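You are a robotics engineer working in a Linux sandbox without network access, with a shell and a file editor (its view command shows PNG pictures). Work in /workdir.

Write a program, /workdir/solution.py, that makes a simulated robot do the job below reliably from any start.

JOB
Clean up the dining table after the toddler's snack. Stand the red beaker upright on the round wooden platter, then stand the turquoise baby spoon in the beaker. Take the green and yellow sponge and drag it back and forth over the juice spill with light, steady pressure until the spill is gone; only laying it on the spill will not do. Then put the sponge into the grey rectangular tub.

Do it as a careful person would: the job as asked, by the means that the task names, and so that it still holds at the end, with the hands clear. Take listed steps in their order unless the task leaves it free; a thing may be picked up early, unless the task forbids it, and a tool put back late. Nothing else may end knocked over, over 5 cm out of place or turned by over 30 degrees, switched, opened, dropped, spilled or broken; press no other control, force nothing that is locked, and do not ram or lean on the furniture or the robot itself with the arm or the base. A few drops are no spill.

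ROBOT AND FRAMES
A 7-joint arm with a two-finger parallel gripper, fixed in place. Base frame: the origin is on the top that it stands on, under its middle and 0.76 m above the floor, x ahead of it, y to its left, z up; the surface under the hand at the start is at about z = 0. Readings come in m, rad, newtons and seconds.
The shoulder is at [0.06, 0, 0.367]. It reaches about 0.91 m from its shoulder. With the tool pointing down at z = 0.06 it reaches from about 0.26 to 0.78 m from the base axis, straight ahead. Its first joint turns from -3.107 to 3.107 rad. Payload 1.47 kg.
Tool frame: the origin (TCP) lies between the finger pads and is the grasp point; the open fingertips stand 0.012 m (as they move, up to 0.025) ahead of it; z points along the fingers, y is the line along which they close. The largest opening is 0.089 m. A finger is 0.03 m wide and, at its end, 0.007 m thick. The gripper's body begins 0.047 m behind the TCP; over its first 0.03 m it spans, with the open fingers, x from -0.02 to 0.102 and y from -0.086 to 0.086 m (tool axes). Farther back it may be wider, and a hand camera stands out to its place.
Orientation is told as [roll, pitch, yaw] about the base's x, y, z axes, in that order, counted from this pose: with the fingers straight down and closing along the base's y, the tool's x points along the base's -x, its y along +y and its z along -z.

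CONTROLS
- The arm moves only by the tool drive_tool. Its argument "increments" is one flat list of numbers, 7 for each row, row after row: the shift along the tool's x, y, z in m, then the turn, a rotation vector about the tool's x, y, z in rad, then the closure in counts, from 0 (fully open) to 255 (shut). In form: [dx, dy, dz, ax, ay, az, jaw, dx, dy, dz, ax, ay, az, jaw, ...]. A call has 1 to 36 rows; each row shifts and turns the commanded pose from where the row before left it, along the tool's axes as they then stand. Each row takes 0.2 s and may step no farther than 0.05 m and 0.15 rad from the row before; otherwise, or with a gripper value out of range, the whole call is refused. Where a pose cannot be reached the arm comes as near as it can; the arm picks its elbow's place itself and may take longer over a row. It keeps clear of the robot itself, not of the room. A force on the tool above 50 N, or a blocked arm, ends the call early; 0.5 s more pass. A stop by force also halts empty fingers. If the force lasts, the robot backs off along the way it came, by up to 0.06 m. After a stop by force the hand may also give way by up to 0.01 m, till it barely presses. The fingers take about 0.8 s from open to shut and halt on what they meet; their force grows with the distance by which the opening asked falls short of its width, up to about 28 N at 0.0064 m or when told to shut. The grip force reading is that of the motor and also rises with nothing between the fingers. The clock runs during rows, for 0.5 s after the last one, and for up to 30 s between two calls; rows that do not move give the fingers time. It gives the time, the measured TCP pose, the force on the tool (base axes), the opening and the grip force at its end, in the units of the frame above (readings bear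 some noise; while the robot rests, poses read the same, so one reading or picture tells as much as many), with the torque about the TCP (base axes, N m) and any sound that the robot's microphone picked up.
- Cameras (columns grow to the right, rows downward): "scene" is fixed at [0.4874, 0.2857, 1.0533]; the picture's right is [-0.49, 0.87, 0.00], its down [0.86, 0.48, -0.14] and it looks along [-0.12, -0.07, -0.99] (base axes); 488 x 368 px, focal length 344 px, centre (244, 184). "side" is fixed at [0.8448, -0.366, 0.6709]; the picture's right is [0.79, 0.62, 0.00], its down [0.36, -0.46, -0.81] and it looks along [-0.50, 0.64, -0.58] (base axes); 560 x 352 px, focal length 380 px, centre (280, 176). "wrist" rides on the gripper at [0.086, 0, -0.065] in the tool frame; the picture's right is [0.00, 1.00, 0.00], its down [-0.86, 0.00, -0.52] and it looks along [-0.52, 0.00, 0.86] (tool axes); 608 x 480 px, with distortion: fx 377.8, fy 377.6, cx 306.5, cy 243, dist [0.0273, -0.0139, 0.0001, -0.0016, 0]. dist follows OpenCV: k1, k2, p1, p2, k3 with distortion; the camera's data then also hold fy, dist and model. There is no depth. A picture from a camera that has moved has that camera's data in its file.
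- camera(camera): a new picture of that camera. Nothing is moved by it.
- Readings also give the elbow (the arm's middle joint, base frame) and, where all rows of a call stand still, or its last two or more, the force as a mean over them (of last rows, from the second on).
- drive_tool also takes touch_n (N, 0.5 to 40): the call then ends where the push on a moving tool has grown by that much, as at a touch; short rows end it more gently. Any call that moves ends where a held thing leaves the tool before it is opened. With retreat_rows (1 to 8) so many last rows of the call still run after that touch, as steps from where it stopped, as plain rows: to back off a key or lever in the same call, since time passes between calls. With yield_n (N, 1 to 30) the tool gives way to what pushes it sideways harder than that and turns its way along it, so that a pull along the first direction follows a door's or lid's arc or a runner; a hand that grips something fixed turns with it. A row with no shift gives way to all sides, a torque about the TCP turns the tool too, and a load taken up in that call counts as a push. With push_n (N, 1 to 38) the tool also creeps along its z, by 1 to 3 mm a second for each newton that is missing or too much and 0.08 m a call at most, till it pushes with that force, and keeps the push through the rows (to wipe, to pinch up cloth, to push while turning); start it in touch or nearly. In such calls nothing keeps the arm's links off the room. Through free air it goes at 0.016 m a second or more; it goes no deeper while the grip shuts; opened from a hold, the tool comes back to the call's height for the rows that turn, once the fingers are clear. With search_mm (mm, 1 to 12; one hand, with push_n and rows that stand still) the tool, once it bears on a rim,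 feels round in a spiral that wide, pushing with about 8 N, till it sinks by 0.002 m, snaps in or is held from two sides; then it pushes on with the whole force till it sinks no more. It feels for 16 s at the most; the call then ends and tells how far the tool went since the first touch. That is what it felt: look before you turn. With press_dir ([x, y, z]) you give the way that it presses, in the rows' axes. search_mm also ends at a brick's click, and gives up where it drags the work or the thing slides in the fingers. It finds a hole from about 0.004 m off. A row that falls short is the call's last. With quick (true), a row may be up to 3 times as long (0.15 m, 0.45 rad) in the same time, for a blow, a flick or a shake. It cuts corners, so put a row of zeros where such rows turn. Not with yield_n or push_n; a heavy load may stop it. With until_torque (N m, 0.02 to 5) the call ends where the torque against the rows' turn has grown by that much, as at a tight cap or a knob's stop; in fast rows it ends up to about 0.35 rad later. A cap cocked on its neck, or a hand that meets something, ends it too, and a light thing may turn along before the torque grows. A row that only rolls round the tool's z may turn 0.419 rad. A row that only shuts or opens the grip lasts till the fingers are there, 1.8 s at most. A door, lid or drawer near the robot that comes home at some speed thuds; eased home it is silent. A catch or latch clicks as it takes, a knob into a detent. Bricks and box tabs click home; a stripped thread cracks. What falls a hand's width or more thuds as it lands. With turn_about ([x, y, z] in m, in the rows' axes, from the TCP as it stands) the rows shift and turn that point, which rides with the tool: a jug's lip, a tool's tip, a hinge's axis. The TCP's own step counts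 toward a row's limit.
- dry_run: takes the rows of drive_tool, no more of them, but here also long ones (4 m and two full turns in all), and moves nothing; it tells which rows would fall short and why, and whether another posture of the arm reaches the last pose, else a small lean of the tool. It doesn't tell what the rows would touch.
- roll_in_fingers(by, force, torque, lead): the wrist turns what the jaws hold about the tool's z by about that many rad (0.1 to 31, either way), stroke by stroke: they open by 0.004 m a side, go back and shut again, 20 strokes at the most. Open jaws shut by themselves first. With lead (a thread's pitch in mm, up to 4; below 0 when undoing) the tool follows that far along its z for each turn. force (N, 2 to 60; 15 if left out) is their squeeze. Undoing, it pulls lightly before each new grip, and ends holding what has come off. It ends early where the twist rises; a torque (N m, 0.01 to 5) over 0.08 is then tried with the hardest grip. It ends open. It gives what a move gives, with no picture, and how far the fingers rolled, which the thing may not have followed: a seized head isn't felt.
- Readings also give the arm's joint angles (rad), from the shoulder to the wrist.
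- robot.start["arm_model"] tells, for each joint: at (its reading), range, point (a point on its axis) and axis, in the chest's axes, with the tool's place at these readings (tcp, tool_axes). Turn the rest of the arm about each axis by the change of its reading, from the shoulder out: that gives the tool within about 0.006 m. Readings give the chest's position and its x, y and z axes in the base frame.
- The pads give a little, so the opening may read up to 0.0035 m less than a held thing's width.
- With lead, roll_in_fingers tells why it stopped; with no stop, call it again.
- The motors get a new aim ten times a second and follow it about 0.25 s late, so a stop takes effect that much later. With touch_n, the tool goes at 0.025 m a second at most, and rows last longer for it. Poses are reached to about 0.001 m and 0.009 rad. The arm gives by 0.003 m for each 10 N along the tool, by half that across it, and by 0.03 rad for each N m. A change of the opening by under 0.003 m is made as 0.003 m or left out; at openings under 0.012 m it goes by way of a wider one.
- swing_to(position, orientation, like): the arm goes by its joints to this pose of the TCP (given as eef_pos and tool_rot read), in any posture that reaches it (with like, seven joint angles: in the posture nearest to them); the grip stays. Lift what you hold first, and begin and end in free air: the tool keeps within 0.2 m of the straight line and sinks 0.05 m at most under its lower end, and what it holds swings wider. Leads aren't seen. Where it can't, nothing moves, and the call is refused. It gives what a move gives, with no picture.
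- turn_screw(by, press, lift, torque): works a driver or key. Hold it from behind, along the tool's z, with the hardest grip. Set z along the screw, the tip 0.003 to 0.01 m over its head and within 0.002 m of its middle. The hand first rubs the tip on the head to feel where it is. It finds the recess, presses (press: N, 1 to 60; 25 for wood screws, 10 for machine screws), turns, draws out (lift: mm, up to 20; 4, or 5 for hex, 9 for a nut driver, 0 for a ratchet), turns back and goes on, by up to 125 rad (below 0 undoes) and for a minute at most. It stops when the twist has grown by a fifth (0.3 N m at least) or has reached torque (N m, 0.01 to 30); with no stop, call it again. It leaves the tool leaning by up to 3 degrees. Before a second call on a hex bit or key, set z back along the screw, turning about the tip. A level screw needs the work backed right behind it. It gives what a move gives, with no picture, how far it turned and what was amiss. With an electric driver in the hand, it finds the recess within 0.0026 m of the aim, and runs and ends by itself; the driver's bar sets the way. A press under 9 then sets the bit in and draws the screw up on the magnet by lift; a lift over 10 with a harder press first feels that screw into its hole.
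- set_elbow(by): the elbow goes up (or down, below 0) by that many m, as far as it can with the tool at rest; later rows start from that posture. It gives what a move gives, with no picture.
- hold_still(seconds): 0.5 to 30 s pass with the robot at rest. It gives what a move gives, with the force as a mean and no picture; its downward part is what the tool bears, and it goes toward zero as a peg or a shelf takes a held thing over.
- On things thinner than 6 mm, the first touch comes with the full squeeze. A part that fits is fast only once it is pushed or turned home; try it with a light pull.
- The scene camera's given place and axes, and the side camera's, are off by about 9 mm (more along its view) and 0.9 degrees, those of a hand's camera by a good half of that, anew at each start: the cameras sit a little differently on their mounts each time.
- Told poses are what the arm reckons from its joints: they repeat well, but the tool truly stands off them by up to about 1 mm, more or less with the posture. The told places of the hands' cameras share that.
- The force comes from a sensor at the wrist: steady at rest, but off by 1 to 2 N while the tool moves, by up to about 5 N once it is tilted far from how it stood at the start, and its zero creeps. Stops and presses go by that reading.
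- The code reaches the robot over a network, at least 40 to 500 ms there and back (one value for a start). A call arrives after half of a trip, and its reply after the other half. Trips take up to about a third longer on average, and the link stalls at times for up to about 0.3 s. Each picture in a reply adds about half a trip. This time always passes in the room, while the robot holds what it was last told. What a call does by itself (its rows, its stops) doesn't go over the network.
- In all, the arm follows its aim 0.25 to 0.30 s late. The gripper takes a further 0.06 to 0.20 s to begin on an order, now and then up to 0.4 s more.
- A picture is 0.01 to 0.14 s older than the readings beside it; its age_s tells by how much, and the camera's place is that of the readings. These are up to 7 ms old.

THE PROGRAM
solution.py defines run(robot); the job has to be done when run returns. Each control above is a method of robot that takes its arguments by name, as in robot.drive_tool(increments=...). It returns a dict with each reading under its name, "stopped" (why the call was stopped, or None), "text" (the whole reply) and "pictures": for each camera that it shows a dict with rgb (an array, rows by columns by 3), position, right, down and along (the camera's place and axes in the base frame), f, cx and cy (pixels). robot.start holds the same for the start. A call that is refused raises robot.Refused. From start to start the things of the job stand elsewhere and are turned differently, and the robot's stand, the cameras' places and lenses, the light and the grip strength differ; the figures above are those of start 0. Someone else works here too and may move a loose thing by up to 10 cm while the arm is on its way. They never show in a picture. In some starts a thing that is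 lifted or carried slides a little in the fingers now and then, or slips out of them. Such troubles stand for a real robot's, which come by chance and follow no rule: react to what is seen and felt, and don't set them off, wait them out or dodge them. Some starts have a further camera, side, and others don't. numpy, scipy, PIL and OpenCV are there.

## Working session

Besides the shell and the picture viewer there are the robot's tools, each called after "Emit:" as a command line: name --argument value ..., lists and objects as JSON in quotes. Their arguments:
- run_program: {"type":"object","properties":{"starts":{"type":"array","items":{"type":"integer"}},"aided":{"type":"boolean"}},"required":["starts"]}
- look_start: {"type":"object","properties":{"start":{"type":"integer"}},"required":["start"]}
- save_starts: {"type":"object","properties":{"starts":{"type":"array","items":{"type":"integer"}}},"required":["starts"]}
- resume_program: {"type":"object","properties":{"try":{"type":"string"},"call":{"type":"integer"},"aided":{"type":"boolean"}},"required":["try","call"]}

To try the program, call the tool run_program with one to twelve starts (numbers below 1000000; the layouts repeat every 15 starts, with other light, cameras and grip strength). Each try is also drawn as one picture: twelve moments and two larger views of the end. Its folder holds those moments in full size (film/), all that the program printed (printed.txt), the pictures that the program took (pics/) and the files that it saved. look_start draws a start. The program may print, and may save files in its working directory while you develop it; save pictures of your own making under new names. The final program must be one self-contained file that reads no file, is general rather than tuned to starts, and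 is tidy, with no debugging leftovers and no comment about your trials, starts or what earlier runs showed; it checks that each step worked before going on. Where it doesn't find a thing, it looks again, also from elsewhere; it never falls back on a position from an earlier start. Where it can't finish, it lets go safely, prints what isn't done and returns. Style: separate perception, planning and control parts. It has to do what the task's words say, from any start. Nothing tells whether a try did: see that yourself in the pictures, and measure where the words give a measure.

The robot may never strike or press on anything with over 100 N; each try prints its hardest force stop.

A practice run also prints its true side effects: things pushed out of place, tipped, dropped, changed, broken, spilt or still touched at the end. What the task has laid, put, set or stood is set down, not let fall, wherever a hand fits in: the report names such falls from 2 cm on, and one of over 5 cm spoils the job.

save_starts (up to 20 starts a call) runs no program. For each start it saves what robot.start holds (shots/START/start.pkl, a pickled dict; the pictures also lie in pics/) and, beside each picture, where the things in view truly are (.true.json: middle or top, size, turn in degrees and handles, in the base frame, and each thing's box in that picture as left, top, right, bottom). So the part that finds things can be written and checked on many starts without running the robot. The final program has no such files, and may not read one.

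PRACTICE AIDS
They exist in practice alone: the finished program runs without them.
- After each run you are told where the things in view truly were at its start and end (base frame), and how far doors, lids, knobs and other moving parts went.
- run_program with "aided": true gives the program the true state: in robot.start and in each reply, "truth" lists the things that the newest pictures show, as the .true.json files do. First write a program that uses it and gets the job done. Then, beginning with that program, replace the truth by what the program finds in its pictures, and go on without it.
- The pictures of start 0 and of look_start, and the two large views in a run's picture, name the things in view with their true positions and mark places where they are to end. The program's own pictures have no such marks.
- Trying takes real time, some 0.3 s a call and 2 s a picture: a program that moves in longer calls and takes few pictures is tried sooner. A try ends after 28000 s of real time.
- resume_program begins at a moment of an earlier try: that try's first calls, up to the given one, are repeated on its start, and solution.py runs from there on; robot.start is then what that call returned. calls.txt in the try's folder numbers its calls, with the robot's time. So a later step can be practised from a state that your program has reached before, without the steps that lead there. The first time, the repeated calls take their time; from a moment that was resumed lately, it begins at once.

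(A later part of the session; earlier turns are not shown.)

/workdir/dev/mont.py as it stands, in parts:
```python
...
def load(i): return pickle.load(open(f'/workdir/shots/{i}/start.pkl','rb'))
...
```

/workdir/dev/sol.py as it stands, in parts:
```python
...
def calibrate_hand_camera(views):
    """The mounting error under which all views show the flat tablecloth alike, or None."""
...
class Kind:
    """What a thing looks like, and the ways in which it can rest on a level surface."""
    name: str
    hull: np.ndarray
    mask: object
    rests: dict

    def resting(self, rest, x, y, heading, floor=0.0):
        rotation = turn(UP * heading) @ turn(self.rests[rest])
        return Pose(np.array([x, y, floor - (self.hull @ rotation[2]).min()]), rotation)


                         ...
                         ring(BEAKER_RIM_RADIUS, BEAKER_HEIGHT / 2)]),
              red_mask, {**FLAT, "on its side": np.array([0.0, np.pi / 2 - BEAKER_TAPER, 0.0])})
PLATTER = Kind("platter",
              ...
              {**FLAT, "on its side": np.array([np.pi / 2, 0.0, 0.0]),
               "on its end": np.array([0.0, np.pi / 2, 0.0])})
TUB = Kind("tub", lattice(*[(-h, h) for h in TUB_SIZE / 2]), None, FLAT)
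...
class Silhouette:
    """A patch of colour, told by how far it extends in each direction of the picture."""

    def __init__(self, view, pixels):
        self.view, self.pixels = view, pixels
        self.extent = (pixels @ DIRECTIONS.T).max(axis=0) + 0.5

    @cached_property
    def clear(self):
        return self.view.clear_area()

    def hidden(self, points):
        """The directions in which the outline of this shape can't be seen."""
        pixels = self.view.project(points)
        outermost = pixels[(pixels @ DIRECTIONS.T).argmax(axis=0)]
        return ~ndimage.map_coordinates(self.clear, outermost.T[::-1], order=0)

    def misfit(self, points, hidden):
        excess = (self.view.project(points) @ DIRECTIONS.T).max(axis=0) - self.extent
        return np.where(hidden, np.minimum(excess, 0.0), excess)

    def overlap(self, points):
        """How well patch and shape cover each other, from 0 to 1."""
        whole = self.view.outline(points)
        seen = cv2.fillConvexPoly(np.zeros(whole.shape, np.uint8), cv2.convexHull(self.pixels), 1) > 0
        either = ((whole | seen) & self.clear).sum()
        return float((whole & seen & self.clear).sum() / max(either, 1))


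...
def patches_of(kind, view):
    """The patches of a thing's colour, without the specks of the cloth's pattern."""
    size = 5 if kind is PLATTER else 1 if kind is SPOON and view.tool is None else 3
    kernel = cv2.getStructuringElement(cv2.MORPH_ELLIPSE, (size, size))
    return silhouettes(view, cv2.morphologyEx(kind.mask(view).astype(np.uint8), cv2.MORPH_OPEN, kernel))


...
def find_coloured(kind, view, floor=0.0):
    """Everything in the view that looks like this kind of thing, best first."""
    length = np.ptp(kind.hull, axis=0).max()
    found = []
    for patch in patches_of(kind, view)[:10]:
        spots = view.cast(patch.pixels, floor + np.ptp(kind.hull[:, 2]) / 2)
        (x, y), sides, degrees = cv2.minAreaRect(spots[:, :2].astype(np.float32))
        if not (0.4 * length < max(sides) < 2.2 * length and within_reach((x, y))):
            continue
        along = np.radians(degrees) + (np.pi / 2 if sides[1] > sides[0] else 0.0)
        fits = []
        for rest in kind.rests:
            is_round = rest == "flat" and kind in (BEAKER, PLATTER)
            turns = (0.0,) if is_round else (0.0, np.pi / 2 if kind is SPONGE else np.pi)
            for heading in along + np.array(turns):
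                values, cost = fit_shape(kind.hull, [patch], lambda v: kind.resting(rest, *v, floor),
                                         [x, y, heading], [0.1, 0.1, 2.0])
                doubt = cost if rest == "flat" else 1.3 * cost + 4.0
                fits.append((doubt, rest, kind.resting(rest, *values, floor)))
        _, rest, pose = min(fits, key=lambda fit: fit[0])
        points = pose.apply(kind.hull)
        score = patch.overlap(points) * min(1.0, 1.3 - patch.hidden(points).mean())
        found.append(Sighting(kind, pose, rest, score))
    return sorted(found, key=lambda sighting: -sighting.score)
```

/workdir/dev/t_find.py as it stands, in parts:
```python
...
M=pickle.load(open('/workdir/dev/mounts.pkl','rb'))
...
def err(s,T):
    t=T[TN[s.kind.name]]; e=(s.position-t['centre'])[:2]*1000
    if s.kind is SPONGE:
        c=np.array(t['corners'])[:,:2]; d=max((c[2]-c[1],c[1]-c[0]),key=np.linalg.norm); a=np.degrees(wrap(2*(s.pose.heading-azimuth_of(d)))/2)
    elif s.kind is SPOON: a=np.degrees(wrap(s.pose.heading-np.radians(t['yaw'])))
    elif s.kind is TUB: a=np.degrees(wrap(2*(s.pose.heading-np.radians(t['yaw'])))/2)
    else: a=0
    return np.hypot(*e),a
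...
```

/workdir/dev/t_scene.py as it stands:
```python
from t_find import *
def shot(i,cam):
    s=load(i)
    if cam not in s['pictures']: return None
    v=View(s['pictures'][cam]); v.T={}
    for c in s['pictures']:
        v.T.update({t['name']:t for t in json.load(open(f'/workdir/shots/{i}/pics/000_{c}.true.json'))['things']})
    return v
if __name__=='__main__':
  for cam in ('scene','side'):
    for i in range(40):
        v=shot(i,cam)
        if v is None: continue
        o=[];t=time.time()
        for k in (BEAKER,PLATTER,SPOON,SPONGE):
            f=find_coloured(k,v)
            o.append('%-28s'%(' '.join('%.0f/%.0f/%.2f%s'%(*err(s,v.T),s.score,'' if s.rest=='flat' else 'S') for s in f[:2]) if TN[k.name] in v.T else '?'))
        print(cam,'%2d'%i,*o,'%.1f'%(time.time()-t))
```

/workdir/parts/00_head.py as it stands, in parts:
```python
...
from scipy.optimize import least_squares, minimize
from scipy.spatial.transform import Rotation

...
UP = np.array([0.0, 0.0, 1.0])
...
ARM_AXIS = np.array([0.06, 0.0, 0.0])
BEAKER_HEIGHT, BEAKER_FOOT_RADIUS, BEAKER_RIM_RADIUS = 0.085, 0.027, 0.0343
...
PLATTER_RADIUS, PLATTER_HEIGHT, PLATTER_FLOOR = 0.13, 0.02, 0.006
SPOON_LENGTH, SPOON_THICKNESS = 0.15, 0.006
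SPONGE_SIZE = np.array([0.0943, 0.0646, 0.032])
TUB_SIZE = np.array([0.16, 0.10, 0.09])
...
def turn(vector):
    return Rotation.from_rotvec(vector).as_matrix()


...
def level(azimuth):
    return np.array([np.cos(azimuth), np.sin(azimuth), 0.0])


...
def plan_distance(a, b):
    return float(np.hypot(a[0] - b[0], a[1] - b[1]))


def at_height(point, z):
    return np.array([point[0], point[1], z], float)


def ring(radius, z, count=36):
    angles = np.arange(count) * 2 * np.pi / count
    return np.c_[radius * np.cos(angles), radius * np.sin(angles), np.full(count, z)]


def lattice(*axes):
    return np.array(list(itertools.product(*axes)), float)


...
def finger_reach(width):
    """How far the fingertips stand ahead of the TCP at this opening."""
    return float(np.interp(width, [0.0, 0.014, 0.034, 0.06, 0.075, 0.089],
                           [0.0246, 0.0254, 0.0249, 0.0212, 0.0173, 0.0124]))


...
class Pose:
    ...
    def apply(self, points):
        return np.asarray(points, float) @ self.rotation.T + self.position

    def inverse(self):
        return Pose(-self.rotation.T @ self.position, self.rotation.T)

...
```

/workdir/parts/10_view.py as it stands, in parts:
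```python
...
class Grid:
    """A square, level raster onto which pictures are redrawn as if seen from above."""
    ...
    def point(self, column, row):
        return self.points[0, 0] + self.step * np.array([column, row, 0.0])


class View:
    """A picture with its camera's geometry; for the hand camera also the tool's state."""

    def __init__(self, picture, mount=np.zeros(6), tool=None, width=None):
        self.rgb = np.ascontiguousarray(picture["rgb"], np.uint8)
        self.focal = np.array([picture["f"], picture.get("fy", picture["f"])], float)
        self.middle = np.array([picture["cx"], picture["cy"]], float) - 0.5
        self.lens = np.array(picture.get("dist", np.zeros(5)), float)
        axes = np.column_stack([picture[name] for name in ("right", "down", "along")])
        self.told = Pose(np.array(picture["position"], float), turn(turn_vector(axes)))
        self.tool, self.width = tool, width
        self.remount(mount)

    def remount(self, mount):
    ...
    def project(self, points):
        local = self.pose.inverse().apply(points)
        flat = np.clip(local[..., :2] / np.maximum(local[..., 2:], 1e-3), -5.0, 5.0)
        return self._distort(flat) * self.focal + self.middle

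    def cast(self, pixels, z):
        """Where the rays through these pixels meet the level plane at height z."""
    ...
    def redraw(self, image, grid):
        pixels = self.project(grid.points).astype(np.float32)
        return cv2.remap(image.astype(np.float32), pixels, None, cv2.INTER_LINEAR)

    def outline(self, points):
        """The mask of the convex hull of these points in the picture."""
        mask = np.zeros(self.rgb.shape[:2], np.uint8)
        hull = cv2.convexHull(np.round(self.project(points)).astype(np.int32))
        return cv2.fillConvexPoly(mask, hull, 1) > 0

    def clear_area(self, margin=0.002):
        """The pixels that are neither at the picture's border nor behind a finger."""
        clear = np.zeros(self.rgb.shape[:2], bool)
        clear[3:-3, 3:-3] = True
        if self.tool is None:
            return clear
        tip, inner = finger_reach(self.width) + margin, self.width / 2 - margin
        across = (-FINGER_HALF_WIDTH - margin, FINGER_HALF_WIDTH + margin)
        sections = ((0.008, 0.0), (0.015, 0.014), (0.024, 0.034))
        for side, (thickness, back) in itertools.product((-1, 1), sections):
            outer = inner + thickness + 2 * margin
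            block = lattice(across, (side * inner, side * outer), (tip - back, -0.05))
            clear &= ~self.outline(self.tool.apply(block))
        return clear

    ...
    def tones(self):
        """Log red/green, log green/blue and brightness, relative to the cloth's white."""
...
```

View /workdir/view/a.png

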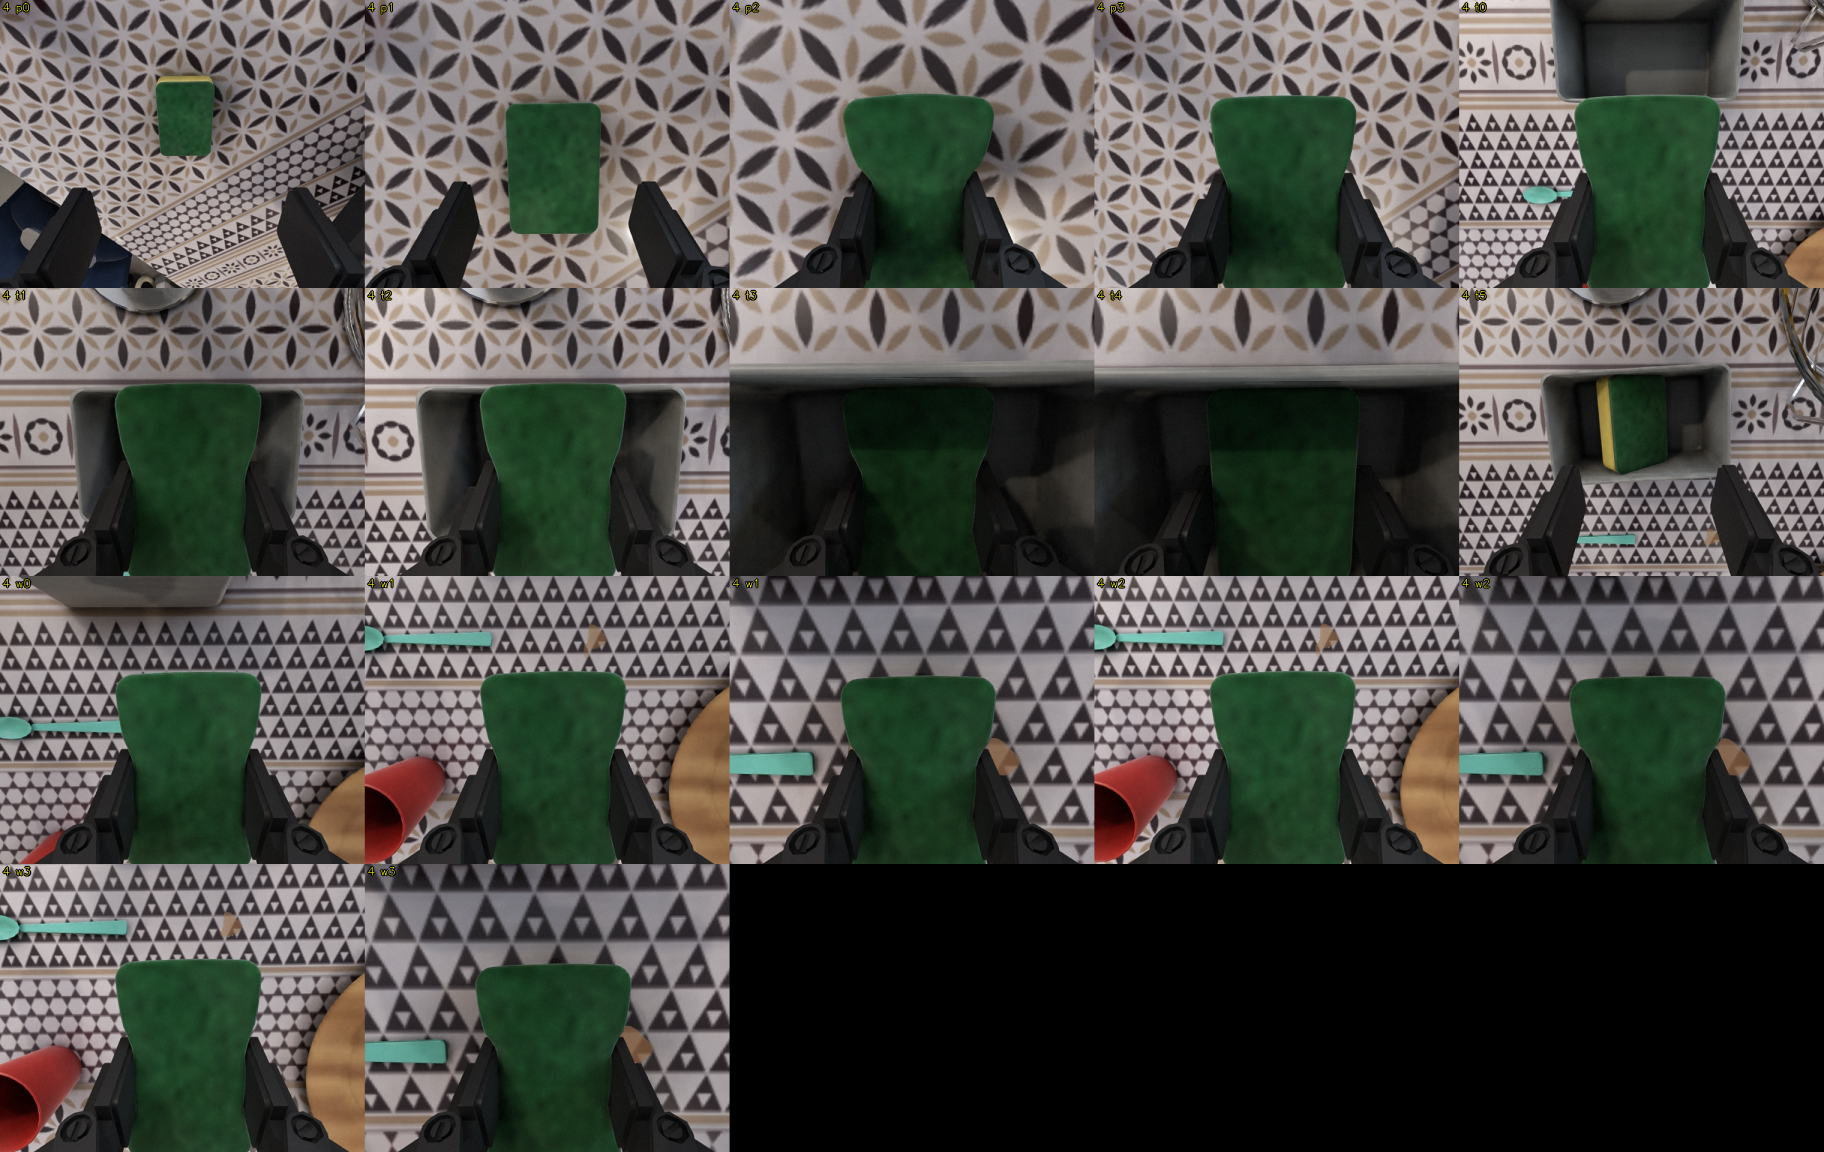

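```bash
cd /workdir && python - <<'E'
p='parts/10_view.py';s=open(p).read()
s=s.replace('''    def __init__(self, picture, mount=np.zeros(6), tool=None, width=None):''','''    def __init__(self, picture, mount=np.zeros(6), tool=None, width=None):''')
s=s.replace('''        self.tool, self.width = tool, width
''','''        self.tool, self.width = tool, width
        self.covered = np.zeros(self.rgb.shape[:2], bool)
''')
s=s.replace('''        """The pixels that are neither at the picture's border nor behind a finger."""
        clear = np.zeros(self.rgb.shape[:2], bool)
        clear[3:-3, 3:-3] = True
''','''        """The pixels that are not at the border, behind a finger or behind what is held."""
        clear = np.pad(~self.covered[3:-3, 3:-3], 3)
''')
s=s.replace('''    def outline(self, points):''','''    def sample(self, image, points):
        return sample_pixels(image, self.project(points))

    def outline(self, points):''')
s=s.replace('''class View:
''','''def sample_pixels(image, pixels):
    """The image's values at these columns and rows; zero outside it."""
    return ndimage.map_coordinates(np.asarray(image, np.float32),
                                   [pixels[..., 1], pixels[..., 0]], order=1)


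def grown(mask, pixels):
    return ndimage.maximum_filter(mask, 2 * pixels + 1)


class View:
''')
open(p,'w').write(s)
E
cat > parts/20_find.py <<'E'
# ======================================================================================
# Perception: things
# ======================================================================================

DIRECTIONS = ring(1.0, 0.0, 48)[:, :2]


def red_mask(view):
    red, yellow, _ = view.tones
    return (red > 0.35) & (red - yellow > 0.25)


def turquoise_mask(view):
    red, yellow, _ = view.tones
    return (red < -0.2) & (yellow < -0.42 * red) & (yellow > 0.3 * red)


def sponge_mask(view):
    red, yellow, _ = view.tones
    return (yellow > 0.12) & (yellow - red > 0.36) & (yellow > -0.42 * red) & (red < 0.25 * yellow)


def amber_mask(view, strength=0.42):
    red, yellow, _ = view.tones
    return (red + yellow > strength) & (red > 0.35 * yellow) & (red < 1.4 * yellow)


def rounded_rectangle(length, width, corner, z):
    centres = lattice(*[(corner - side / 2, side / 2 - corner) for side in (length, width)], [0.0])
    return (centres[:, None] + ring(corner, z, 12)).reshape(-1, 3)


@dataclass(eq=False)
class Kind:
    """What a thing looks like, and the ways in which it can rest on a level surface."""
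    name: str
    hull: np.ndarray
    mask: object
    rests: dict

    def resting(self, rest, x, y, heading, floor=0.0):
        rotation = turn(UP * heading) @ turn(self.rests[rest])
        return Pose(np.array([x, y, floor - (self.hull @ rotation[2]).min()]), rotation)

    @cached_property
    def faces(self):
        return np.unique(ConvexHull(self.hull).equations.round(6), axis=0)


FLAT = {"flat": np.zeros(3)}
BEAKER_TAPER = np.arctan((BEAKER_RIM_RADIUS - BEAKER_FOOT_RADIUS) / BEAKER_HEIGHT)
BEAKER = Kind("beaker",
              np.vstack([ring(BEAKER_FOOT_RADIUS, -BEAKER_HEIGHT / 2),
                         ring(BEAKER_RIM_RADIUS, BEAKER_HEIGHT / 2)]),
              red_mask, {**FLAT, "on its side": np.array([0.0, np.pi / 2 - BEAKER_TAPER, 0.0])})
PLATTER = Kind("platter",
               np.vstack([ring(0.08, -PLATTER_HEIGHT / 2, 48),
                          ring(PLATTER_RADIUS, PLATTER_HEIGHT / 2, 48)]),
               amber_mask, FLAT)
SPOON_TIP = np.array([SPOON_LENGTH / 2, 0.0, 0.0])
SPOON = Kind("spoon",
             np.vstack([lattice([0.0], (-0.0066, 0.0066), (-0.003, 0.002)) - SPOON_TIP,
                        ring(1.0, 0.001) * [0.023, 0.0134, 1.0] - [0.023, 0.0, 0.0] + SPOON_TIP]),
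             turquoise_mask, FLAT)
SPONGE = Kind("sponge",
              np.vstack([rounded_rectangle(*SPONGE_SIZE[:2], 0.0075, side * SPONGE_SIZE[2] / 2)
                         for side in (-1, 1)]),
              sponge_mask, {**FLAT, "on its side": np.array([np.pi / 2, 0.0, 0.0]),
                            "on its end": np.array([0.0, np.pi / 2, 0.0])})
TUB_RIM = rounded_rectangle(*TUB_SIZE[:2], 0.008, TUB_SIZE[2] / 2)
TUB = Kind("tub", np.vstack([TUB_RIM, TUB_RIM * [0.92, 0.88, -1.0]]), None, FLAT)


@dataclass
class Sighting:
    """A thing at a pose; the score tells how well that fits the picture, from 0 to 1."""
    kind: Kind
    pose: Pose
    rest: str = "flat"
    score: float = 1.0

    @property
    def position(self):
        return self.pose.position

    @property
    def points(self):
        return self.pose.apply(self.kind.hull)

    @property
    def floor(self):
        return float(self.points[:, 2].min())

    def distances(self, points):
        """How far these points lie outside the thing, at the least."""
        faces = self.kind.faces
        return (self.pose.inverse().apply(points) @ faces[:, :3].T + faces[:, 3]).max(axis=-1)

    def offset(self, other):
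        """How far another sighting of the same thing stands out of this one."""
        return float(self.distances(other.points).max())


class Silhouette:
    """A patch of colour, told by how far it extends in each direction of the picture."""

    def __init__(self, view, pixels):
        self.view, self.pixels = view, pixels
        self.extent = (pixels @ DIRECTIONS.T).max(axis=0) + 0.5

    @cached_property
    def clear(self):
        return self.view.clear_area()

    def hidden(self, points):
        """The directions in which the outline of this shape can't be seen."""
        pixels = self.view.project(points)
        return sample_pixels(self.clear, pixels[(pixels @ DIRECTIONS.T).argmax(axis=0)]) < 0.5

    def misfit(self, points, hidden):
        excess = (self.view.project(points) @ DIRECTIONS.T).max(axis=0) - self.extent
        return np.where(hidden, np.minimum(excess, 0.0), excess)

    def overlap(self, points):
        """How well patch and shape cover each other, from 0 to 1."""
        whole = self.view.outline(points)
        seen = np.zeros(whole.shape, np.uint8)
        seen = cv2.fillConvexPoly(seen, cv2.convexHull(self.pixels), 1) > 0
        either = ((whole | seen) & self.clear).sum()
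        return float((whole & seen & self.clear).sum() / max(either, 1))

    def fit(self, hull, pose_of, guess, spread):
        """The pose, of those that `pose_of` gives, in which the hull has this outline."""
        guess, spread = np.array(guess, float), np.array(spread, float)

        def misfit(values, hidden):
            return np.r_[self.misfit(pose_of(values).apply(hull), hidden) / 1.5,
                         (values - guess) / spread]

        values = guess
        for loss in ("soft_l1", "cauchy"):
            result = least_squares(misfit, values, args=(self.hidden(pose_of(values).apply(hull)),),
                                   x_scale=spread, loss=loss, max_nfev=25, ftol=1e-3)
            values = result.x
        return pose_of(values), result.cost


def opened(mask, size):
    kernel = cv2.getStructuringElement(cv2.MORPH_ELLIPSE, (size, size))
    return cv2.morphologyEx(mask.astype(np.uint8), cv2.MORPH_OPEN, kernel)


def silhouettes(view, mask):
    """The mask's patches, largest first."""
    mask = cv2.morphologyEx(mask.astype(np.uint8), cv2.MORPH_CLOSE, np.ones((3, 3), np.uint8))
    contours, _ = cv2.findContours(mask, cv2.RETR_EXTERNAL, cv2.CHAIN_APPROX_NONE)
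    contours = sorted(contours, key=cv2.contourArea, reverse=True)
    return [Silhouette(view, contour[:, 0]) for contour in contours[:12]
            if cv2.contourArea(contour) >= 12]


def patches_of(kind, view):
    """The patches of a thing's colour, without the specks of the cloth's pattern."""
    size = 5 if kind is PLATTER else 1 if kind is SPOON and view.tool is None else 3
    return silhouettes(view, opened(kind.mask(view), size))


def patch_at(sighting, view):
    """All of the thing's colour that reaches into its expected outline, or None."""
    region = grown(view.outline(sighting.points), 10)
    parts = [patch.pixels for patch in patches_of(sighting.kind, view)
             if cv2.contourArea(patch.pixels) > 80 and sample_pixels(region, patch.pixels).any()]
    return Silhouette(view, np.vstack(parts)) if parts else None


def within_reach(point):
    return 0.1 < plan_distance(point, ARM_AXIS) < 0.97


def find_coloured(kind, view, floor_at=lambda point: 0.0):
    """Everything in the view that looks like this kind of thing, best first."""
    length = np.ptp(kind.hull, axis=0).max()
    found = []
    for patch in patches_of(kind, view):
        spots = view.cast(patch.pixels, np.ptp(kind.hull[:, 2]) / 2)
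        (x, y), sides, degrees = cv2.minAreaRect(spots[:, :2].astype(np.float32))
        if not (0.4 * length < max(sides) < 2.2 * length and within_reach((x, y))):
            continue
        along = np.radians(degrees) + (np.pi / 2 if sides[1] > sides[0] else 0.0)
        floor, fits = floor_at((x, y)), []
        for rest in kind.rests:
            is_round = rest == "flat" and kind in (BEAKER, PLATTER)
            turns = (0.0,) if is_round else (0.0, np.pi / 2 if kind is SPONGE else np.pi)
            for heading in along + np.array(turns):
                pose, cost = patch.fit(kind.hull, lambda values: kind.resting(rest, *values, floor),
                                       [x, y, heading], [0.1, 0.1, 2.0])
                fits.append((cost if rest == "flat" else 1.3 * cost + 4.0, rest, pose))
        _, rest, pose = min(fits, key=lambda fit: fit[0])
        points = pose.apply(kind.hull)
        score = patch.overlap(points) * min(1.0, 1.3 - patch.hidden(points).mean())
        if kind is SPONGE and np.mean(view.tones[0][view.outline(points)] < -0.25) < 0.3:
            score *= 0.75
        found.append(Sighting(kind, pose, rest, score))
    return sorted(found, key=lambda sighting: -sighting.score)


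def follow(sighting, view):
    """The thing as this view shows it, if it still rests about where it was, else None."""
    if sighting.kind is TUB:
        seen = fit_tub(sighting.pose, view)
        return seen if seen.score > 0.5 else None
    patch = patch_at(sighting, view)
    if patch is None:
        return None

    def moved(values):
        return Pose(sighting.position + [*values[:2], 0.0],
                    turn(UP * values[2]) @ sighting.pose.rotation)

    pose, _ = patch.fit(sighting.kind.hull, moved, np.zeros(3), [0.01, 0.01, 0.2])
    score = patch.overlap(pose.apply(sighting.kind.hull))
    return Sighting(sighting.kind, pose, sighting.rest, score) if score > 0.6 else None


def follow_in_hand(held, view):
    """The held thing's pose in the tool frame as the hand camera shows it, or None."""
    patch = patch_at(Sighting(held.kind, view.tool @ held.pose), view)
    if patch is None:
        return None
    pads = Pose(np.array([0.0, 0.0, finger_reach(view.width) - 0.008]), np.eye(3))

    def slid(values):
        slide = Pose(values[:3], turn(values[3:]))
        return view.tool @ pads @ slide @ pads.inverse() @ held.pose

    spread = [0.005, 0.001, 0.003, 0.01, 0.1, 0.01]
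    pose, _ = patch.fit(held.kind.hull, slid, np.zeros(6), spread)
    score = patch.overlap(pose.apply(held.kind.hull))
    return Sighting(held.kind, view.tool.inverse() @ pose, score=score) if score > 0.5 else None


def tub_likeness(view):
    """About 1 on the tub's dull greenish grey, and below 0 on the pale pinkish cloth."""
    red, yellow, light = (cv2.GaussianBlur(tone, (0, 0), 1.0) for tone in view.tones)
    likeness = np.clip((yellow - red) / 0.07, -1.0, 1.0) + np.clip(0.55 - light, -0.4, 0.2)
    return np.where(np.hypot(red, yellow) < 0.16, likeness, -0.5).astype(np.float32)


def fit_tub(pose, view):
    """Moves the tub's outline from this pose to where it parts grey from cloth best."""
    likeness, clear = tub_likeness(view), view.clear_area().astype(np.float32)
    per_metre = view.focal[0] / np.linalg.norm(pose.apply(TUB_RIM[0]) - view.pose.position)

    def contrasts(values, band):
        corners = view.project(TUB.resting("flat", *values).apply(TUB.hull))
        corners = cv2.convexHull(corners.astype(np.float32))[:, 0].astype(float)
        corners = np.vstack([corners, corners[:1]])
        run = np.r_[0.0, np.cumsum(np.linalg.norm(np.diff(corners, axis=0), axis=1))]
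        steps = np.linspace(0.0, run[-1], 241)
        edge = np.c_[np.interp(steps, run, corners[:, 0]), np.interp(steps, run, corners[:, 1])]
        outward = np.gradient(edge, steps, axis=0)[:, ::-1] * [1.0, -1.0]
        across = np.linspace(0.15, 1.0, 4)[:, None, None] * max(band * per_metre, 2.0) * outward
        sides = np.array([edge - across, edge + across])
        inside, outside = sample_pixels(likeness, sides).mean(axis=1)
        return (inside - outside)[sample_pixels(clear, sides).min(axis=(0, 1)) > 0.9]

    values = np.array([*pose.position[:2], pose.heading])
    for band in (0.015, 0.004):
        simplex = values + np.vstack([np.zeros(3), np.diag([1.0, 1.0, 12.0])]) * band / 2
        values = minimize(lambda v: -contrasts(v, band).sum(), values, method="Nelder-Mead",
                          options={"initial_simplex": simplex, "xatol": 3e-4, "fatol": 1.0}).x
    edge = contrasts(values, 0.006)
    score = float(np.mean(edge > 0.3)) if len(edge) > 40 else 0.0
    return Sighting(TUB, TUB.resting("flat", *values), score=score)


def find_tubs(view):
    """Dark grey rectangles of the tub's size with cloth on all four sides, best first."""
    centre, half = (view.aim, 0.3) if view.tool is not None else (ARM_AXIS, 1.08)
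    grid = Grid(at_height(centre, TUB_SIZE[2]), half, 0.005)
    clear = view.clear_area()
    likeness = tub_likeness(view) * clear
    maps = [view.redraw(image, grid) for image in (likeness * (view.tones[2] < 0.7), likeness)]
    x, y = np.moveaxis(Grid(np.zeros(3), 0.14, grid.step).points[..., :2], 2, 0)
    headings, scores = np.radians(np.arange(0, 180, 10)), []

    def mean_over(image, region):
        return cv2.filter2D(image, -1, (region / region.sum()).astype(np.float32))

    for heading in headings:
        along, across = (x * a[0] + y * a[1] for a in (level(heading), level(heading + np.pi / 2)))
        between = np.abs(along) < TUB_SIZE[0] / 2, np.abs(across) < TUB_SIZE[1] / 2
        strips = [(np.abs(side * axis - size / 2 - 0.025) < 0.015) & span for side in (-1, 1)
                  for axis, size, span in zip((along, across), TUB_SIZE, between[::-1])]
        around = np.max([mean_over(maps[1], strip) for strip in strips], axis=0)
        scores.append(mean_over(maps[0], between[0] & between[1]) - np.maximum(around, -0.2))
    best = np.max(scores, axis=0)
    peaks = np.argwhere((best == ndimage.maximum_filter(best, 21)) & (best > 0.3))
    found = []
    for row, column in sorted(peaks, key=lambda peak: -best[tuple(peak)])[:3]:
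        heading = headings[np.argmax([score[row, column] for score in scores])]
        seen = fit_tub(TUB.resting("flat", *grid.point(column, row)[:2], heading), view)
        seen.score *= min(1.0, 0.4 + best[row, column])
        found += [seen] * within_reach(seen.position)
    return sorted(found, key=lambda sighting: -sighting.score)


@dataclass
class Spill:
    """The wet spots of the table, each with the strength of its amber tint."""
    spots: np.ndarray
    tints: np.ndarray

    @property
    def position(self):
        return self.spots.mean(axis=0)


def find_spill(view, near, radius, things):
    """The amber film on the cloth around this spot, apart from the things, or None."""
    mask = amber_mask(view, 0.34) & view.clear_area()
    for thing in things:
        mask &= ~grown(view.outline(thing.points), 4 if view.tool is None else 12)
    grid = Grid(at_height(near, 0.0), radius + 0.06, 0.002)
    tint = view.redraw(view.tones[0] + view.tones[1], grid)
    wet = view.redraw(mask, grid) > 0.5
    labels, count = ndimage.label(opened(ndimage.binary_closing(wet, iterations=2), 9))
    candidates = []
    for label in range(1, count + 1):
        core = labels == label
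        cells = ndimage.binary_dilation(core, iterations=8, mask=wet)
        spill, area = Spill(grid.points[cells], tint[cells]), cells.sum() * grid.step ** 2
        distance = plan_distance(spill.position, near)
        if 0.0006 < area < 0.02 and distance < radius and 0.42 < np.median(tint[core]) < 1.1:
            candidates.append((distance, spill))
    return min(candidates, key=lambda pair: pair[0])[1] if candidates else None


def left_of_spill(spill, view):
    """The spill's spots that are still wet, or None if the view doesn't show it whole."""
    if np.mean(view.sample(view.clear_area(), spill.spots) > 0.9) < 0.98:
        return None
    tints = view.sample(cv2.medianBlur(view.tones[0] + view.tones[1], 5), spill.spots)
    return spill.spots[tints > np.maximum(0.16, spill.tints - 0.45)]


def spoon_stands_in(beaker, view):
    """Whether a turquoise handle rises out of the beaker's mouth, leaning on its rim."""
    foot = beaker.position - UP * BEAKER_HEIGHT / 2
    mask = turquoise_mask(view)
    mouth = view.outline(foot + ring(BEAKER_RIM_RADIUS, BEAKER_HEIGHT))
    handles = [foot + ring(BEAKER_RIM_RADIUS - 0.005 + slope * rise, BEAKER_HEIGHT + rise, 120)
               for slope in (0.0, 0.2, 0.4, 0.6) for rise in np.linspace(-0.015, 0.035, 11)]
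    cover = view.sample(grown(mask, 1), np.array(handles)).reshape(4, 11, -1).mean(axis=1)
    room = view.outline(np.vstack([beaker.points, foot + ring(0.085, 0.135)]))
    nearby = view.outline(foot + ring(0.15, BEAKER_HEIGHT))
    return bool(cover.max() > 0.85 and (mask & mouth).any()
                and (mask & room).sum() > 0.85 * (mask & nearby).sum())


def sponge_lies_in(tub, view):
    """Whether the sponge shows through the tub's mouth, and none of it beside it."""
    mask = opened(sponge_mask(view), 3) > 0
    mouth = view.outline(tub.pose.apply(TUB_RIM))
    beside = view.outline(tub.pose.apply(TUB_RIM * [1.5, 1.8, 1.0])) & ~grown(mouth, 3)
    return bool(mask[mouth].mean() > 0.06 and mask[beside].sum() < 0.1 * mask[mouth].sum())


E
sed -i 's/^from scipy.spatial.transform import Rotation/from scipy.spatial import ConvexHull\nfrom scipy.spatial.transform import Rotation/' parts/00_head.py
cat > dev/t_tub.py <<'E'
from t_scene import *
def spill_true(T):
    s=T['baby spoon']; return np.array(s['centre'])-0.135*level(np.radians(s['yaw']))
def sp(v,near,rad):
    th=[f[0] for k in (BEAKER,PLATTER,SPOON,SPONGE) for f in [find_coloured(k,v)] if f and f[0].score>.5]
    if near is None: near=np.mean([t.position for t in th],0)
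    s=find_spill(v,near,rad,th)
    return '-' if s is None else '%.0f/%d/%.2f'%(1000*plan_distance(s.position,spill_true(v.T)),len(s.spots),np.median(s.tints))
for cam in ('scene','side'):
    o=[];q=[];t=time.time()
    for i in range(40):
        v=shot(i,cam)
        f=find_tubs(v); o.append('%d:'%i+','.join('%.0f/%.0f/%.2f'%(*err(s,v.T),s.score) for s in f[:2])); q.append(sp(v,None,0.45))
    print(cam,*o,(time.time()-t)/40); print(' spill',*q)
for n in ('t0','t1','w0','c1','pl'):
    o=[];q=[];t=time.time()
    for r in RUNS:
        v=lv(f'{r}/{n}_wrist.pkl',M[r]); f=find_tubs(v); o.append(','.join('%.1f/%.1f/%.2f'%(*err(s,v.T),s.score) for s in f[:2]) or '-'); q.append(sp(v,spill_true(v.T),0.1))
    print(n,*o,(time.time()-t)/12); print(' spill',*q)
E
cd dev && python t_tub.py
```

```text
scene 0:14/-0/0.79,520/31/0.23 1:18/1/0.85,532/-14/0.46 2:4/0/0.89,914/-15/0.77 3:22/-0/0.82,500/10/0.46 4:23/-0/0.76,1016/-19/0.40 5:10/-1/0.80,516/-11/0.27 6:9/-0/0.81,908/-33/0.28 7:9/-1/0.98 8:20/1/0.99,628/66/0.19 9:20/0/0.84,499/-84/0.38 10:6/0/0.85,619/90/0.63 11:6/-0/0.81,298/-66/0.10 12:9/-0/0.80,351/89/0.43 13:16/-1/0.80,713/-69/0.15 14:18/-0/0.98,901/-86/0.58 15:14/-2/0.82,544/-29/0.27 16:12/1/0.87,890/-87/0.41 17:21/-1/0.90,509/13/0.53 18:10/0/0.79,628/-86/0.42 19:5/0/0.95,482/65/0.28 20:13/2/0.82,549/30/0.28 21:18/1/0.80,535/6/0.33 22:12/-0/0.78,891/87/0.62 23:33/-1/0.87,351/90/0.50 24:3/-1/0.79,800/46/0.20 25:9/0/0.74,1008/44/0.43 26:27/-0/0.79,344/54/0.20 27:10/1/0.78 28:12/-1/0.81,1020/89/0.21 29:23/-1/0.96,503/-5/0.38 30:18/0/0.76,281/65/0.17 31:16/1/0.95,851/-75/0.22 32:9/0/0.80,844/85/0.13 33:13/-0/0.84,519/9/0.55 34:11/1/0.93,887/-76/0.37 35:8/1/0.99,492/29/0.49 36:27/-0/0.73,920/-73/0.29 37:17/0/0.89,905/82/0.34 38:11/-1/0.85,1164/-58/0.31 39:5/0/0.88,358/31/0.15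 0.9484877228736878
 spill 15/998/0.51 15/1017/0.52 2/1006/0.50 21/996/0.49 18/915/0.49 8/974/0.49 9/1027/0.52 7/923/0.49 15/872/0.48 20/1018/0.52 5/1020/0.50 8/1009/0.49 11/995/0.51 16/948/0.50 17/1004/0.50 18/1033/0.52 9/1085/0.55 24/952/0.49 10/1037/0.52 4/978/0.49 9/1047/0.51 14/1025/0.53 11/982/0.51 29/944/0.51 5/957/0.49 11/1029/0.51 22/1040/0.49 8/1040/0.51 8/922/0.48 23/1014/0.52 19/1101/0.53 18/1098/0.55 8/1021/0.51 14/1052/0.49 12/995/0.51 7/971/0.49 24/933/0.50 13/1008/0.51 14/1009/0.49 5/1011/0.50
side 0:10/-2/0.84,536/-90/0.44 1:19/-9/0.71,548/48/0.41 2:19/1/0.84,754/-43/0.22 3:492/23/0.51,492/23/0.45 4:11/-0/0.83 5:13/-2/0.67,1189/-26/0.36 6:13/-0/0.97,978/79/0.31 7:3/-0/0.79,1241/14/0.35 8:15/-0/0.88,1167/-51/0.18 9:515/4/0.48,1253/-25/0.34 10:4/-0/0.94,646/-32/0.36 11:6/-0/0.95,1114/17/0.28 12:14/-0/0.72,834/-22/0.47 13:6/-0/0.87,389/62/0.43 14:5/1/0.91,1173/-26/0.21 15:15/-0/0.83,890/-64/0.50 16:17/-0/0.82,823/-82/0.43 17:7/-0/0.74,1587/-54/0.40 18:5/0/0.80,536/89/0.46 19:7/0/0.80,897/78/0.33 20:7/0/0.87,893/-37/0.17 21:433/-8/0.23,1345/-60/0.22 22:21/-1/0.69,914/44/0.29 23:7/1/0.91,768/63/0.23 24:14/-1/0.77,970/-61/0.17 25:8/1/0.99,454/13/0.53 26:3/0/0.97,1276/-90/0.27 27:2/0/0.87,440/14/0.42 28:4/-0/0.78,397/45/0.34 29:8/0/0.85,396/50/0.37 30:10/-0/0.98,996/20/0.24 31:13/-0/0.86,439/43/0.43 32:6/0/0.76,1127/-2/0.25 33:4/-1/0.82,503/89/0.36 34:10/0/0.84,635/90/0.54 35:1125/-81/0.41,510/-72/0.36 36:6/-0/0.74,1191/81/0.34 37:15/1/0.64,515/40/0.34 38:7/-0/0.74,767/68/0.28 39:2/0/0.89,606/-88/0.25 0.9950645327568054
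 spill 7/921/0.48 8/926/0.50 19/921/0.49 6/967/0.46 11/932/0.50 10/809/0.48 10/1055/0.52 4/1008/0.50 10/1017/0.53 13/1038/0.52 4/1037/0.50 4/966/0.48 11/970/0.51 6/1020/0.50 5/982/0.48 13/1007/0.52 21/1025/0.52 7/1018/0.51 9/907/0.48 5/1092/0.52 7/1059/0.51 6/1019/0.52 18/963/0.52 8/1016/0.49 11/993/0.50 10/1043/0.51 7/1038/0.50 1/989/0.50 6/974/0.48 8/982/0.49 8/971/0.49 14/986/0.51 12/941/0.49 8/1021/0.52 13/922/0.49 12/975/0.50 8/1047/0.52 13/1018/0.51 8/910/0.45 2/1044/0.51
t0 1.6/-1.0/0.99 2.2/0.0/0.99 3.2/0.3/0.97 0.7/-0.2/1.00 0.5/-0.0/0.99 0.7/0.3/1.00 3.9/-0.2/0.98 1.2/-0.6/1.00 2.6/0.0/1.00 2.1/-0.1/1.00 0.3/-0.3/1.00 2.4/-0.3/0.99 0.20094714562098184
 spill 3/1104/0.53 1/1110/0.53 2/1090/0.52 1/1103/0.52 1/1100/0.50 1/1093/0.53 2/1094/0.53 2/1106/0.51 2/1113/0.54 1/1100/0.54 2/1100/0.52 3/1115/0.53
t1 0.8/-0.5/1.00 1.4/0.6/1.00 1.7/0.2/0.94 0.9/0.1/1.00 0.7/0.2/1.00 0.2/0.5/1.00 2.6/-0.3/0.97 0.6/0.0/1.00 2.1/-0.1/1.00 0.9/0.4/1.00 0.9/-0.3/1.00 1.7/0.2/1.00 0.20696119467417398
 spill 2/1107/0.54 1/1097/0.53 2/1069/0.50 2/1097/0.51 1/1085/0.50 2/1105/0.52 2/1092/0.54 2/1082/0.50 1/1108/0.53 1/1110/0.53 1/1092/0.51 3/1101/0.52
w0 - - - - - - - - - - - - 0.2068588137626648
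 spill 2/1114/0.55 1/1106/0.54 2/1102/0.53 2/1118/0.52 1/1102/0.52 2/1115/0.53 2/1110/0.53 1/1116/0.52 1/1117/0.55 1/1119/0.55 2/1115/0.55 3/1115/0.54
c1 - 540.6/43.6/0.28 - - - - - - - - - - 0.22557797034581503
 spill 2/1101/0.52 1/1088/0.52 2/1070/0.51 2/1089/0.51 1/1082/0.51 2/1089/0.51 7/917/0.52 2/1085/0.52 1/1090/0.53 1/1097/0.53 1/1097/0.52 3/1084/0.50
pl - - - - - - - - - - - - 0.20890198151270548
 spill 16/608/0.52 11/753/0.52 21/447/0.47 26/396/0.49 22/425/0.49 18/538/0.52 2/1047/0.49 8/866/0.53 - 4/932/0.51 2/1065/0.50 29/258/0.48
```

```bash
cd /workdir; cd dev && cat > g.py <<'E'
from t_scene import *
print({(tuple(np.round(load(i)['chest position'],2)),tuple(load(i)['arm_model']['point'][0])) for i in range(40)})
for i in range(15):
    s=load(i); print(i,s['eef_pos'],s['tool_rot'],s['joint angles'])
for r in RUNS:
    V=[lv(f'{r}/c{i}_wrist.pkl') for i in range(4)]
    t=time.time(); m=calibrate_hand_camera(V); dt=time.time()-t
    o=[]
    for mm in (m,M[r]):
        o+=['%.1f'%err(find_tubs(v:=lv(f'{r}/t1_wrist.pkl',mm))[0],v.T)[0]]
        for k,n in ((BEAKER,'c3'),(SPOON,'s0'),(SPONGE,'p1')):
            o+=['%.1f'%err(find_coloured(k,v:=lv(f'{r}/{n}_wrist.pkl',mm))[0],v.T)[0]]
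        o+=['|']
    print(r[-7:],(m-M[r])*1000,'%.1fs'%dt,*o)
E
python g.py; cat ../runs/003_start0/calls.txt | head -5; cat ../runs/010_start1/printed.txt | cut -c1-260 | tail -12
```

```text
{((np.float64(-0.0), np.float64(-0.0), np.float64(0.37)), (0.06, 0.0, 0.0))}
0 [0.3691, 0.116, 0.3743] [0.0, 0.0, 0.0] [1.229, -0.682, -0.674, 2.358, -0.414, 1.368, -2.381]
1 [0.3699, 0.2774, 0.3732] [-0.002, 0.002, 0.0] [0.668, -0.204, 0.058, 2.124, 0.012, 1.223, -2.423]
2 [0.4617, 0.0263, 0.3129] [0.0, 0.004, -0.003] [1.124, -0.379, -0.97, 2.288, -0.349, 1.103, -2.787]
3 [0.3491, -0.342, 0.3253] [0.0, 0.0, -0.001] [-0.902, -0.068, 0.033, 2.122, 0.002, 1.086, 2.274]
4 [0.2567, -0.4484, 0.3381] [0.0, 0.0, 0.002] [-1.159, 0.059, 0.002, 1.939, 0.0, 1.143, 1.983]
5 [0.3696, 0.1394, 0.326] [0.0, 0.0, 0.0] [0.984, -0.508, -0.496, 2.463, -0.257, 1.147, -2.491]
6 [0.4275, 0.0528, 0.3358] [0.002, 0.0, -0.002] [1.477, -0.838, -1.047, 2.3, -0.71, 1.4, -2.377]
7 [0.4454, -0.127, 0.3129] [0.0, 0.0, 0.002] [-1.852, -0.906, 1.213, 2.224, 0.843, 1.414, 2.142]
8 [0.4574, 0.0721, 0.3954] [0.0, -0.002, 0.0] [1.613, -0.74, -1.063, 2.065, -0.632, 1.508, -2.409]
9 [0.3655, -0.2833, 0.379] [0.002, 0.0, -0.004] [-0.627, -0.206, -0.112, 2.108, -0.023, 1.239, 2.416]
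10 [0.3829, 0.1617, 0.3411] [0.0, 0.0, 0.0] [1.267, -0.504, -0.695, 2.36, -0.337, 1.203, -2.379]
11 [0.0444, -0.5051, 0.326] [0.0, -0.003, 0.0] [-1.553, 0.12, -0.052, 1.901, 0.01, 1.122, 1.532]
12 [0.2119, 0.3317, 0.3098] [0.004, 0.002, -0.002] [1.011, -0.337, 0.12, 2.431, 0.049, 1.045, -2.042]
13 [-0.0188, 0.5178, 0.3638] [-0.002, 0.0, 0.001] [1.628, 0.162, 0.101, 1.738, -0.017, 1.243, -1.408]
14 [0.2986, -0.3806, 0.3696] [0.002, 0.0, 0.0] [-1.049, -0.091, 0.037, 2.018, 0.003, 1.216, 2.128]
_start0 [-0.4 -0.3  0.5 -0.7  0.7  0.8] 1.1s 0.6 1.2 0.3 1.3 | 0.8 1.3 0.3 1.3 |
_start1 [ 0.1  0.2  0.5  0.4  0.4 -3.3] 1.1s 1.7 0.4 1.1 1.1 | 1.4 0.2 1.3 0.8 |
_start2 [  3.3   1.4  -1.2   2.5 -13.8  34.7] 1.3s 2.4 2.5 1.4 2.4 | 1.7 2.1 2.0 2.3 |
_start3 [-0.9  0.3 -1.4  0.6  3.5 -7.7] 1.1s 0.8 1.6 0.2 1.1 | 0.9 1.9 0.4 1.4 |
_start4 [ 0.2  0.3 -2.2  0.1 -1.8  6.5] 1.1s 0.5 0.5 1.6 0.5 | 0.7 0.6 1.3 0.3 |
_start5 [-0.  -0.2 -0.2 -0.6  0.4  0.7] 1.0s 0.3 0.3 0.7 0.8 | 0.2 0.2 0.6 0.6 |
_start6 [ 0.9 -0.7  0.8 -1.2 -3.6  9.2] 1.1s 2.6 1.0 2.1 0.7 | 2.6 1.4 2.3 1.0 |
_start7 [ 1.  -0.2 -0.1 -1.  -3.9 10. ] 1.1s 0.2 0.6 1.2 0.3 | 0.6 0.6 1.0 0.3 |
_start8 [ 0.1 -0.2 -0.9 -0.7 -0.9  2.4] 1.1s 2.0 1.5 2.3 0.3 | 2.1 1.4 2.0 0.1 |
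_start9 [ 0.1 -0.1 -0.2 -0.4  0.2 -0.9] 1.1s 0.8 0.2 1.1 1.0 | 0.9 0.1 1.1 1.1 |
start11 [ 0.3 -1.3  1.6 -2.9  0.2 -6.8] 1.1s 1.1 0.9 1.6 1.2 | 0.9 0.5 1.6 1.5 |
start14 [ 0.2 -0.5  1.9 -1.   0.5 -5.4] 1.1s 1.9 1.0 1.0 2.1 | 1.7 1.4 1.1 1.7 |
1 2.7 s drive_tool
2 3.0 s camera
3 5.0 s drive_tool
4 5.3 s camera
5 7.2 s drive_tool
0.05 0.0499 [0.0006 0.0002 0.0645]
0.04 0.0401 [-0.0008  0.      0.0608]
DRY [0.13, 0.215, 0.1] 255  row 2 (row 2: the arm would meet the robot's body; short by 0.029 m and 0.0 rad; no cle
DRY [0.1, 0.19, 0.105] 255  row 2 (row 2: the arm would meet the robot's body; short by 0.051 m and 0.0 rad; no cle
DRY [0.1, 0.19, 0.03] 255  row 2 (row 2: the arm would meet the robot's body; short by 0.09 m and 0.0 rad; no clea
DRY [0.1, 0.19, 0.03] 0  row 2 (row 2: the arm would meet the robot's body; short by 0.09 m and 0.0 rad; no clea
DRY [0.1, 0.0, 0.03] 255  row 2 (row 2: the arm would meet the robot's body; short by 0.092 m and 0.0 rad; no cle
DRY [0.1, 0.0, 0.13] 255  row 2 (row 2: joint 4 at its end (1 is at the shoulder); short by 0.141 m and 0.0 rad; 
DRY [0.1, 0.0, 0.25] 255  row 2 (row 2: the arm would meet the robot's body; short by 0.081 m and 0.0 rad; no cle
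DRY [0.1, 0.19, 0.03] 0  row 2 (row 2: the arm would meet the robot's body; short by 0.125 m and 0.0 rad; no cle
{'name': 'sponge', 'centre': [0.425, 0.528, 0.103], 'corners': [[0.372, 0.534, 0.091], [0.436, 0.476, 0.091], [0.478, 0.522, 0.091], [0.414, 0.581, 0.091]], 'top_z': 0.12}
{'name': 'sponge', 'centre': [0.436, 0.518, 0.02], 'corners': [[0.446, 0.465, 0.021], [0.489, 0.507, 0.007], [0.426, 0.571, 0.007], [0.383, 0.529, 0.007]], 'top_z': 0.036}
```

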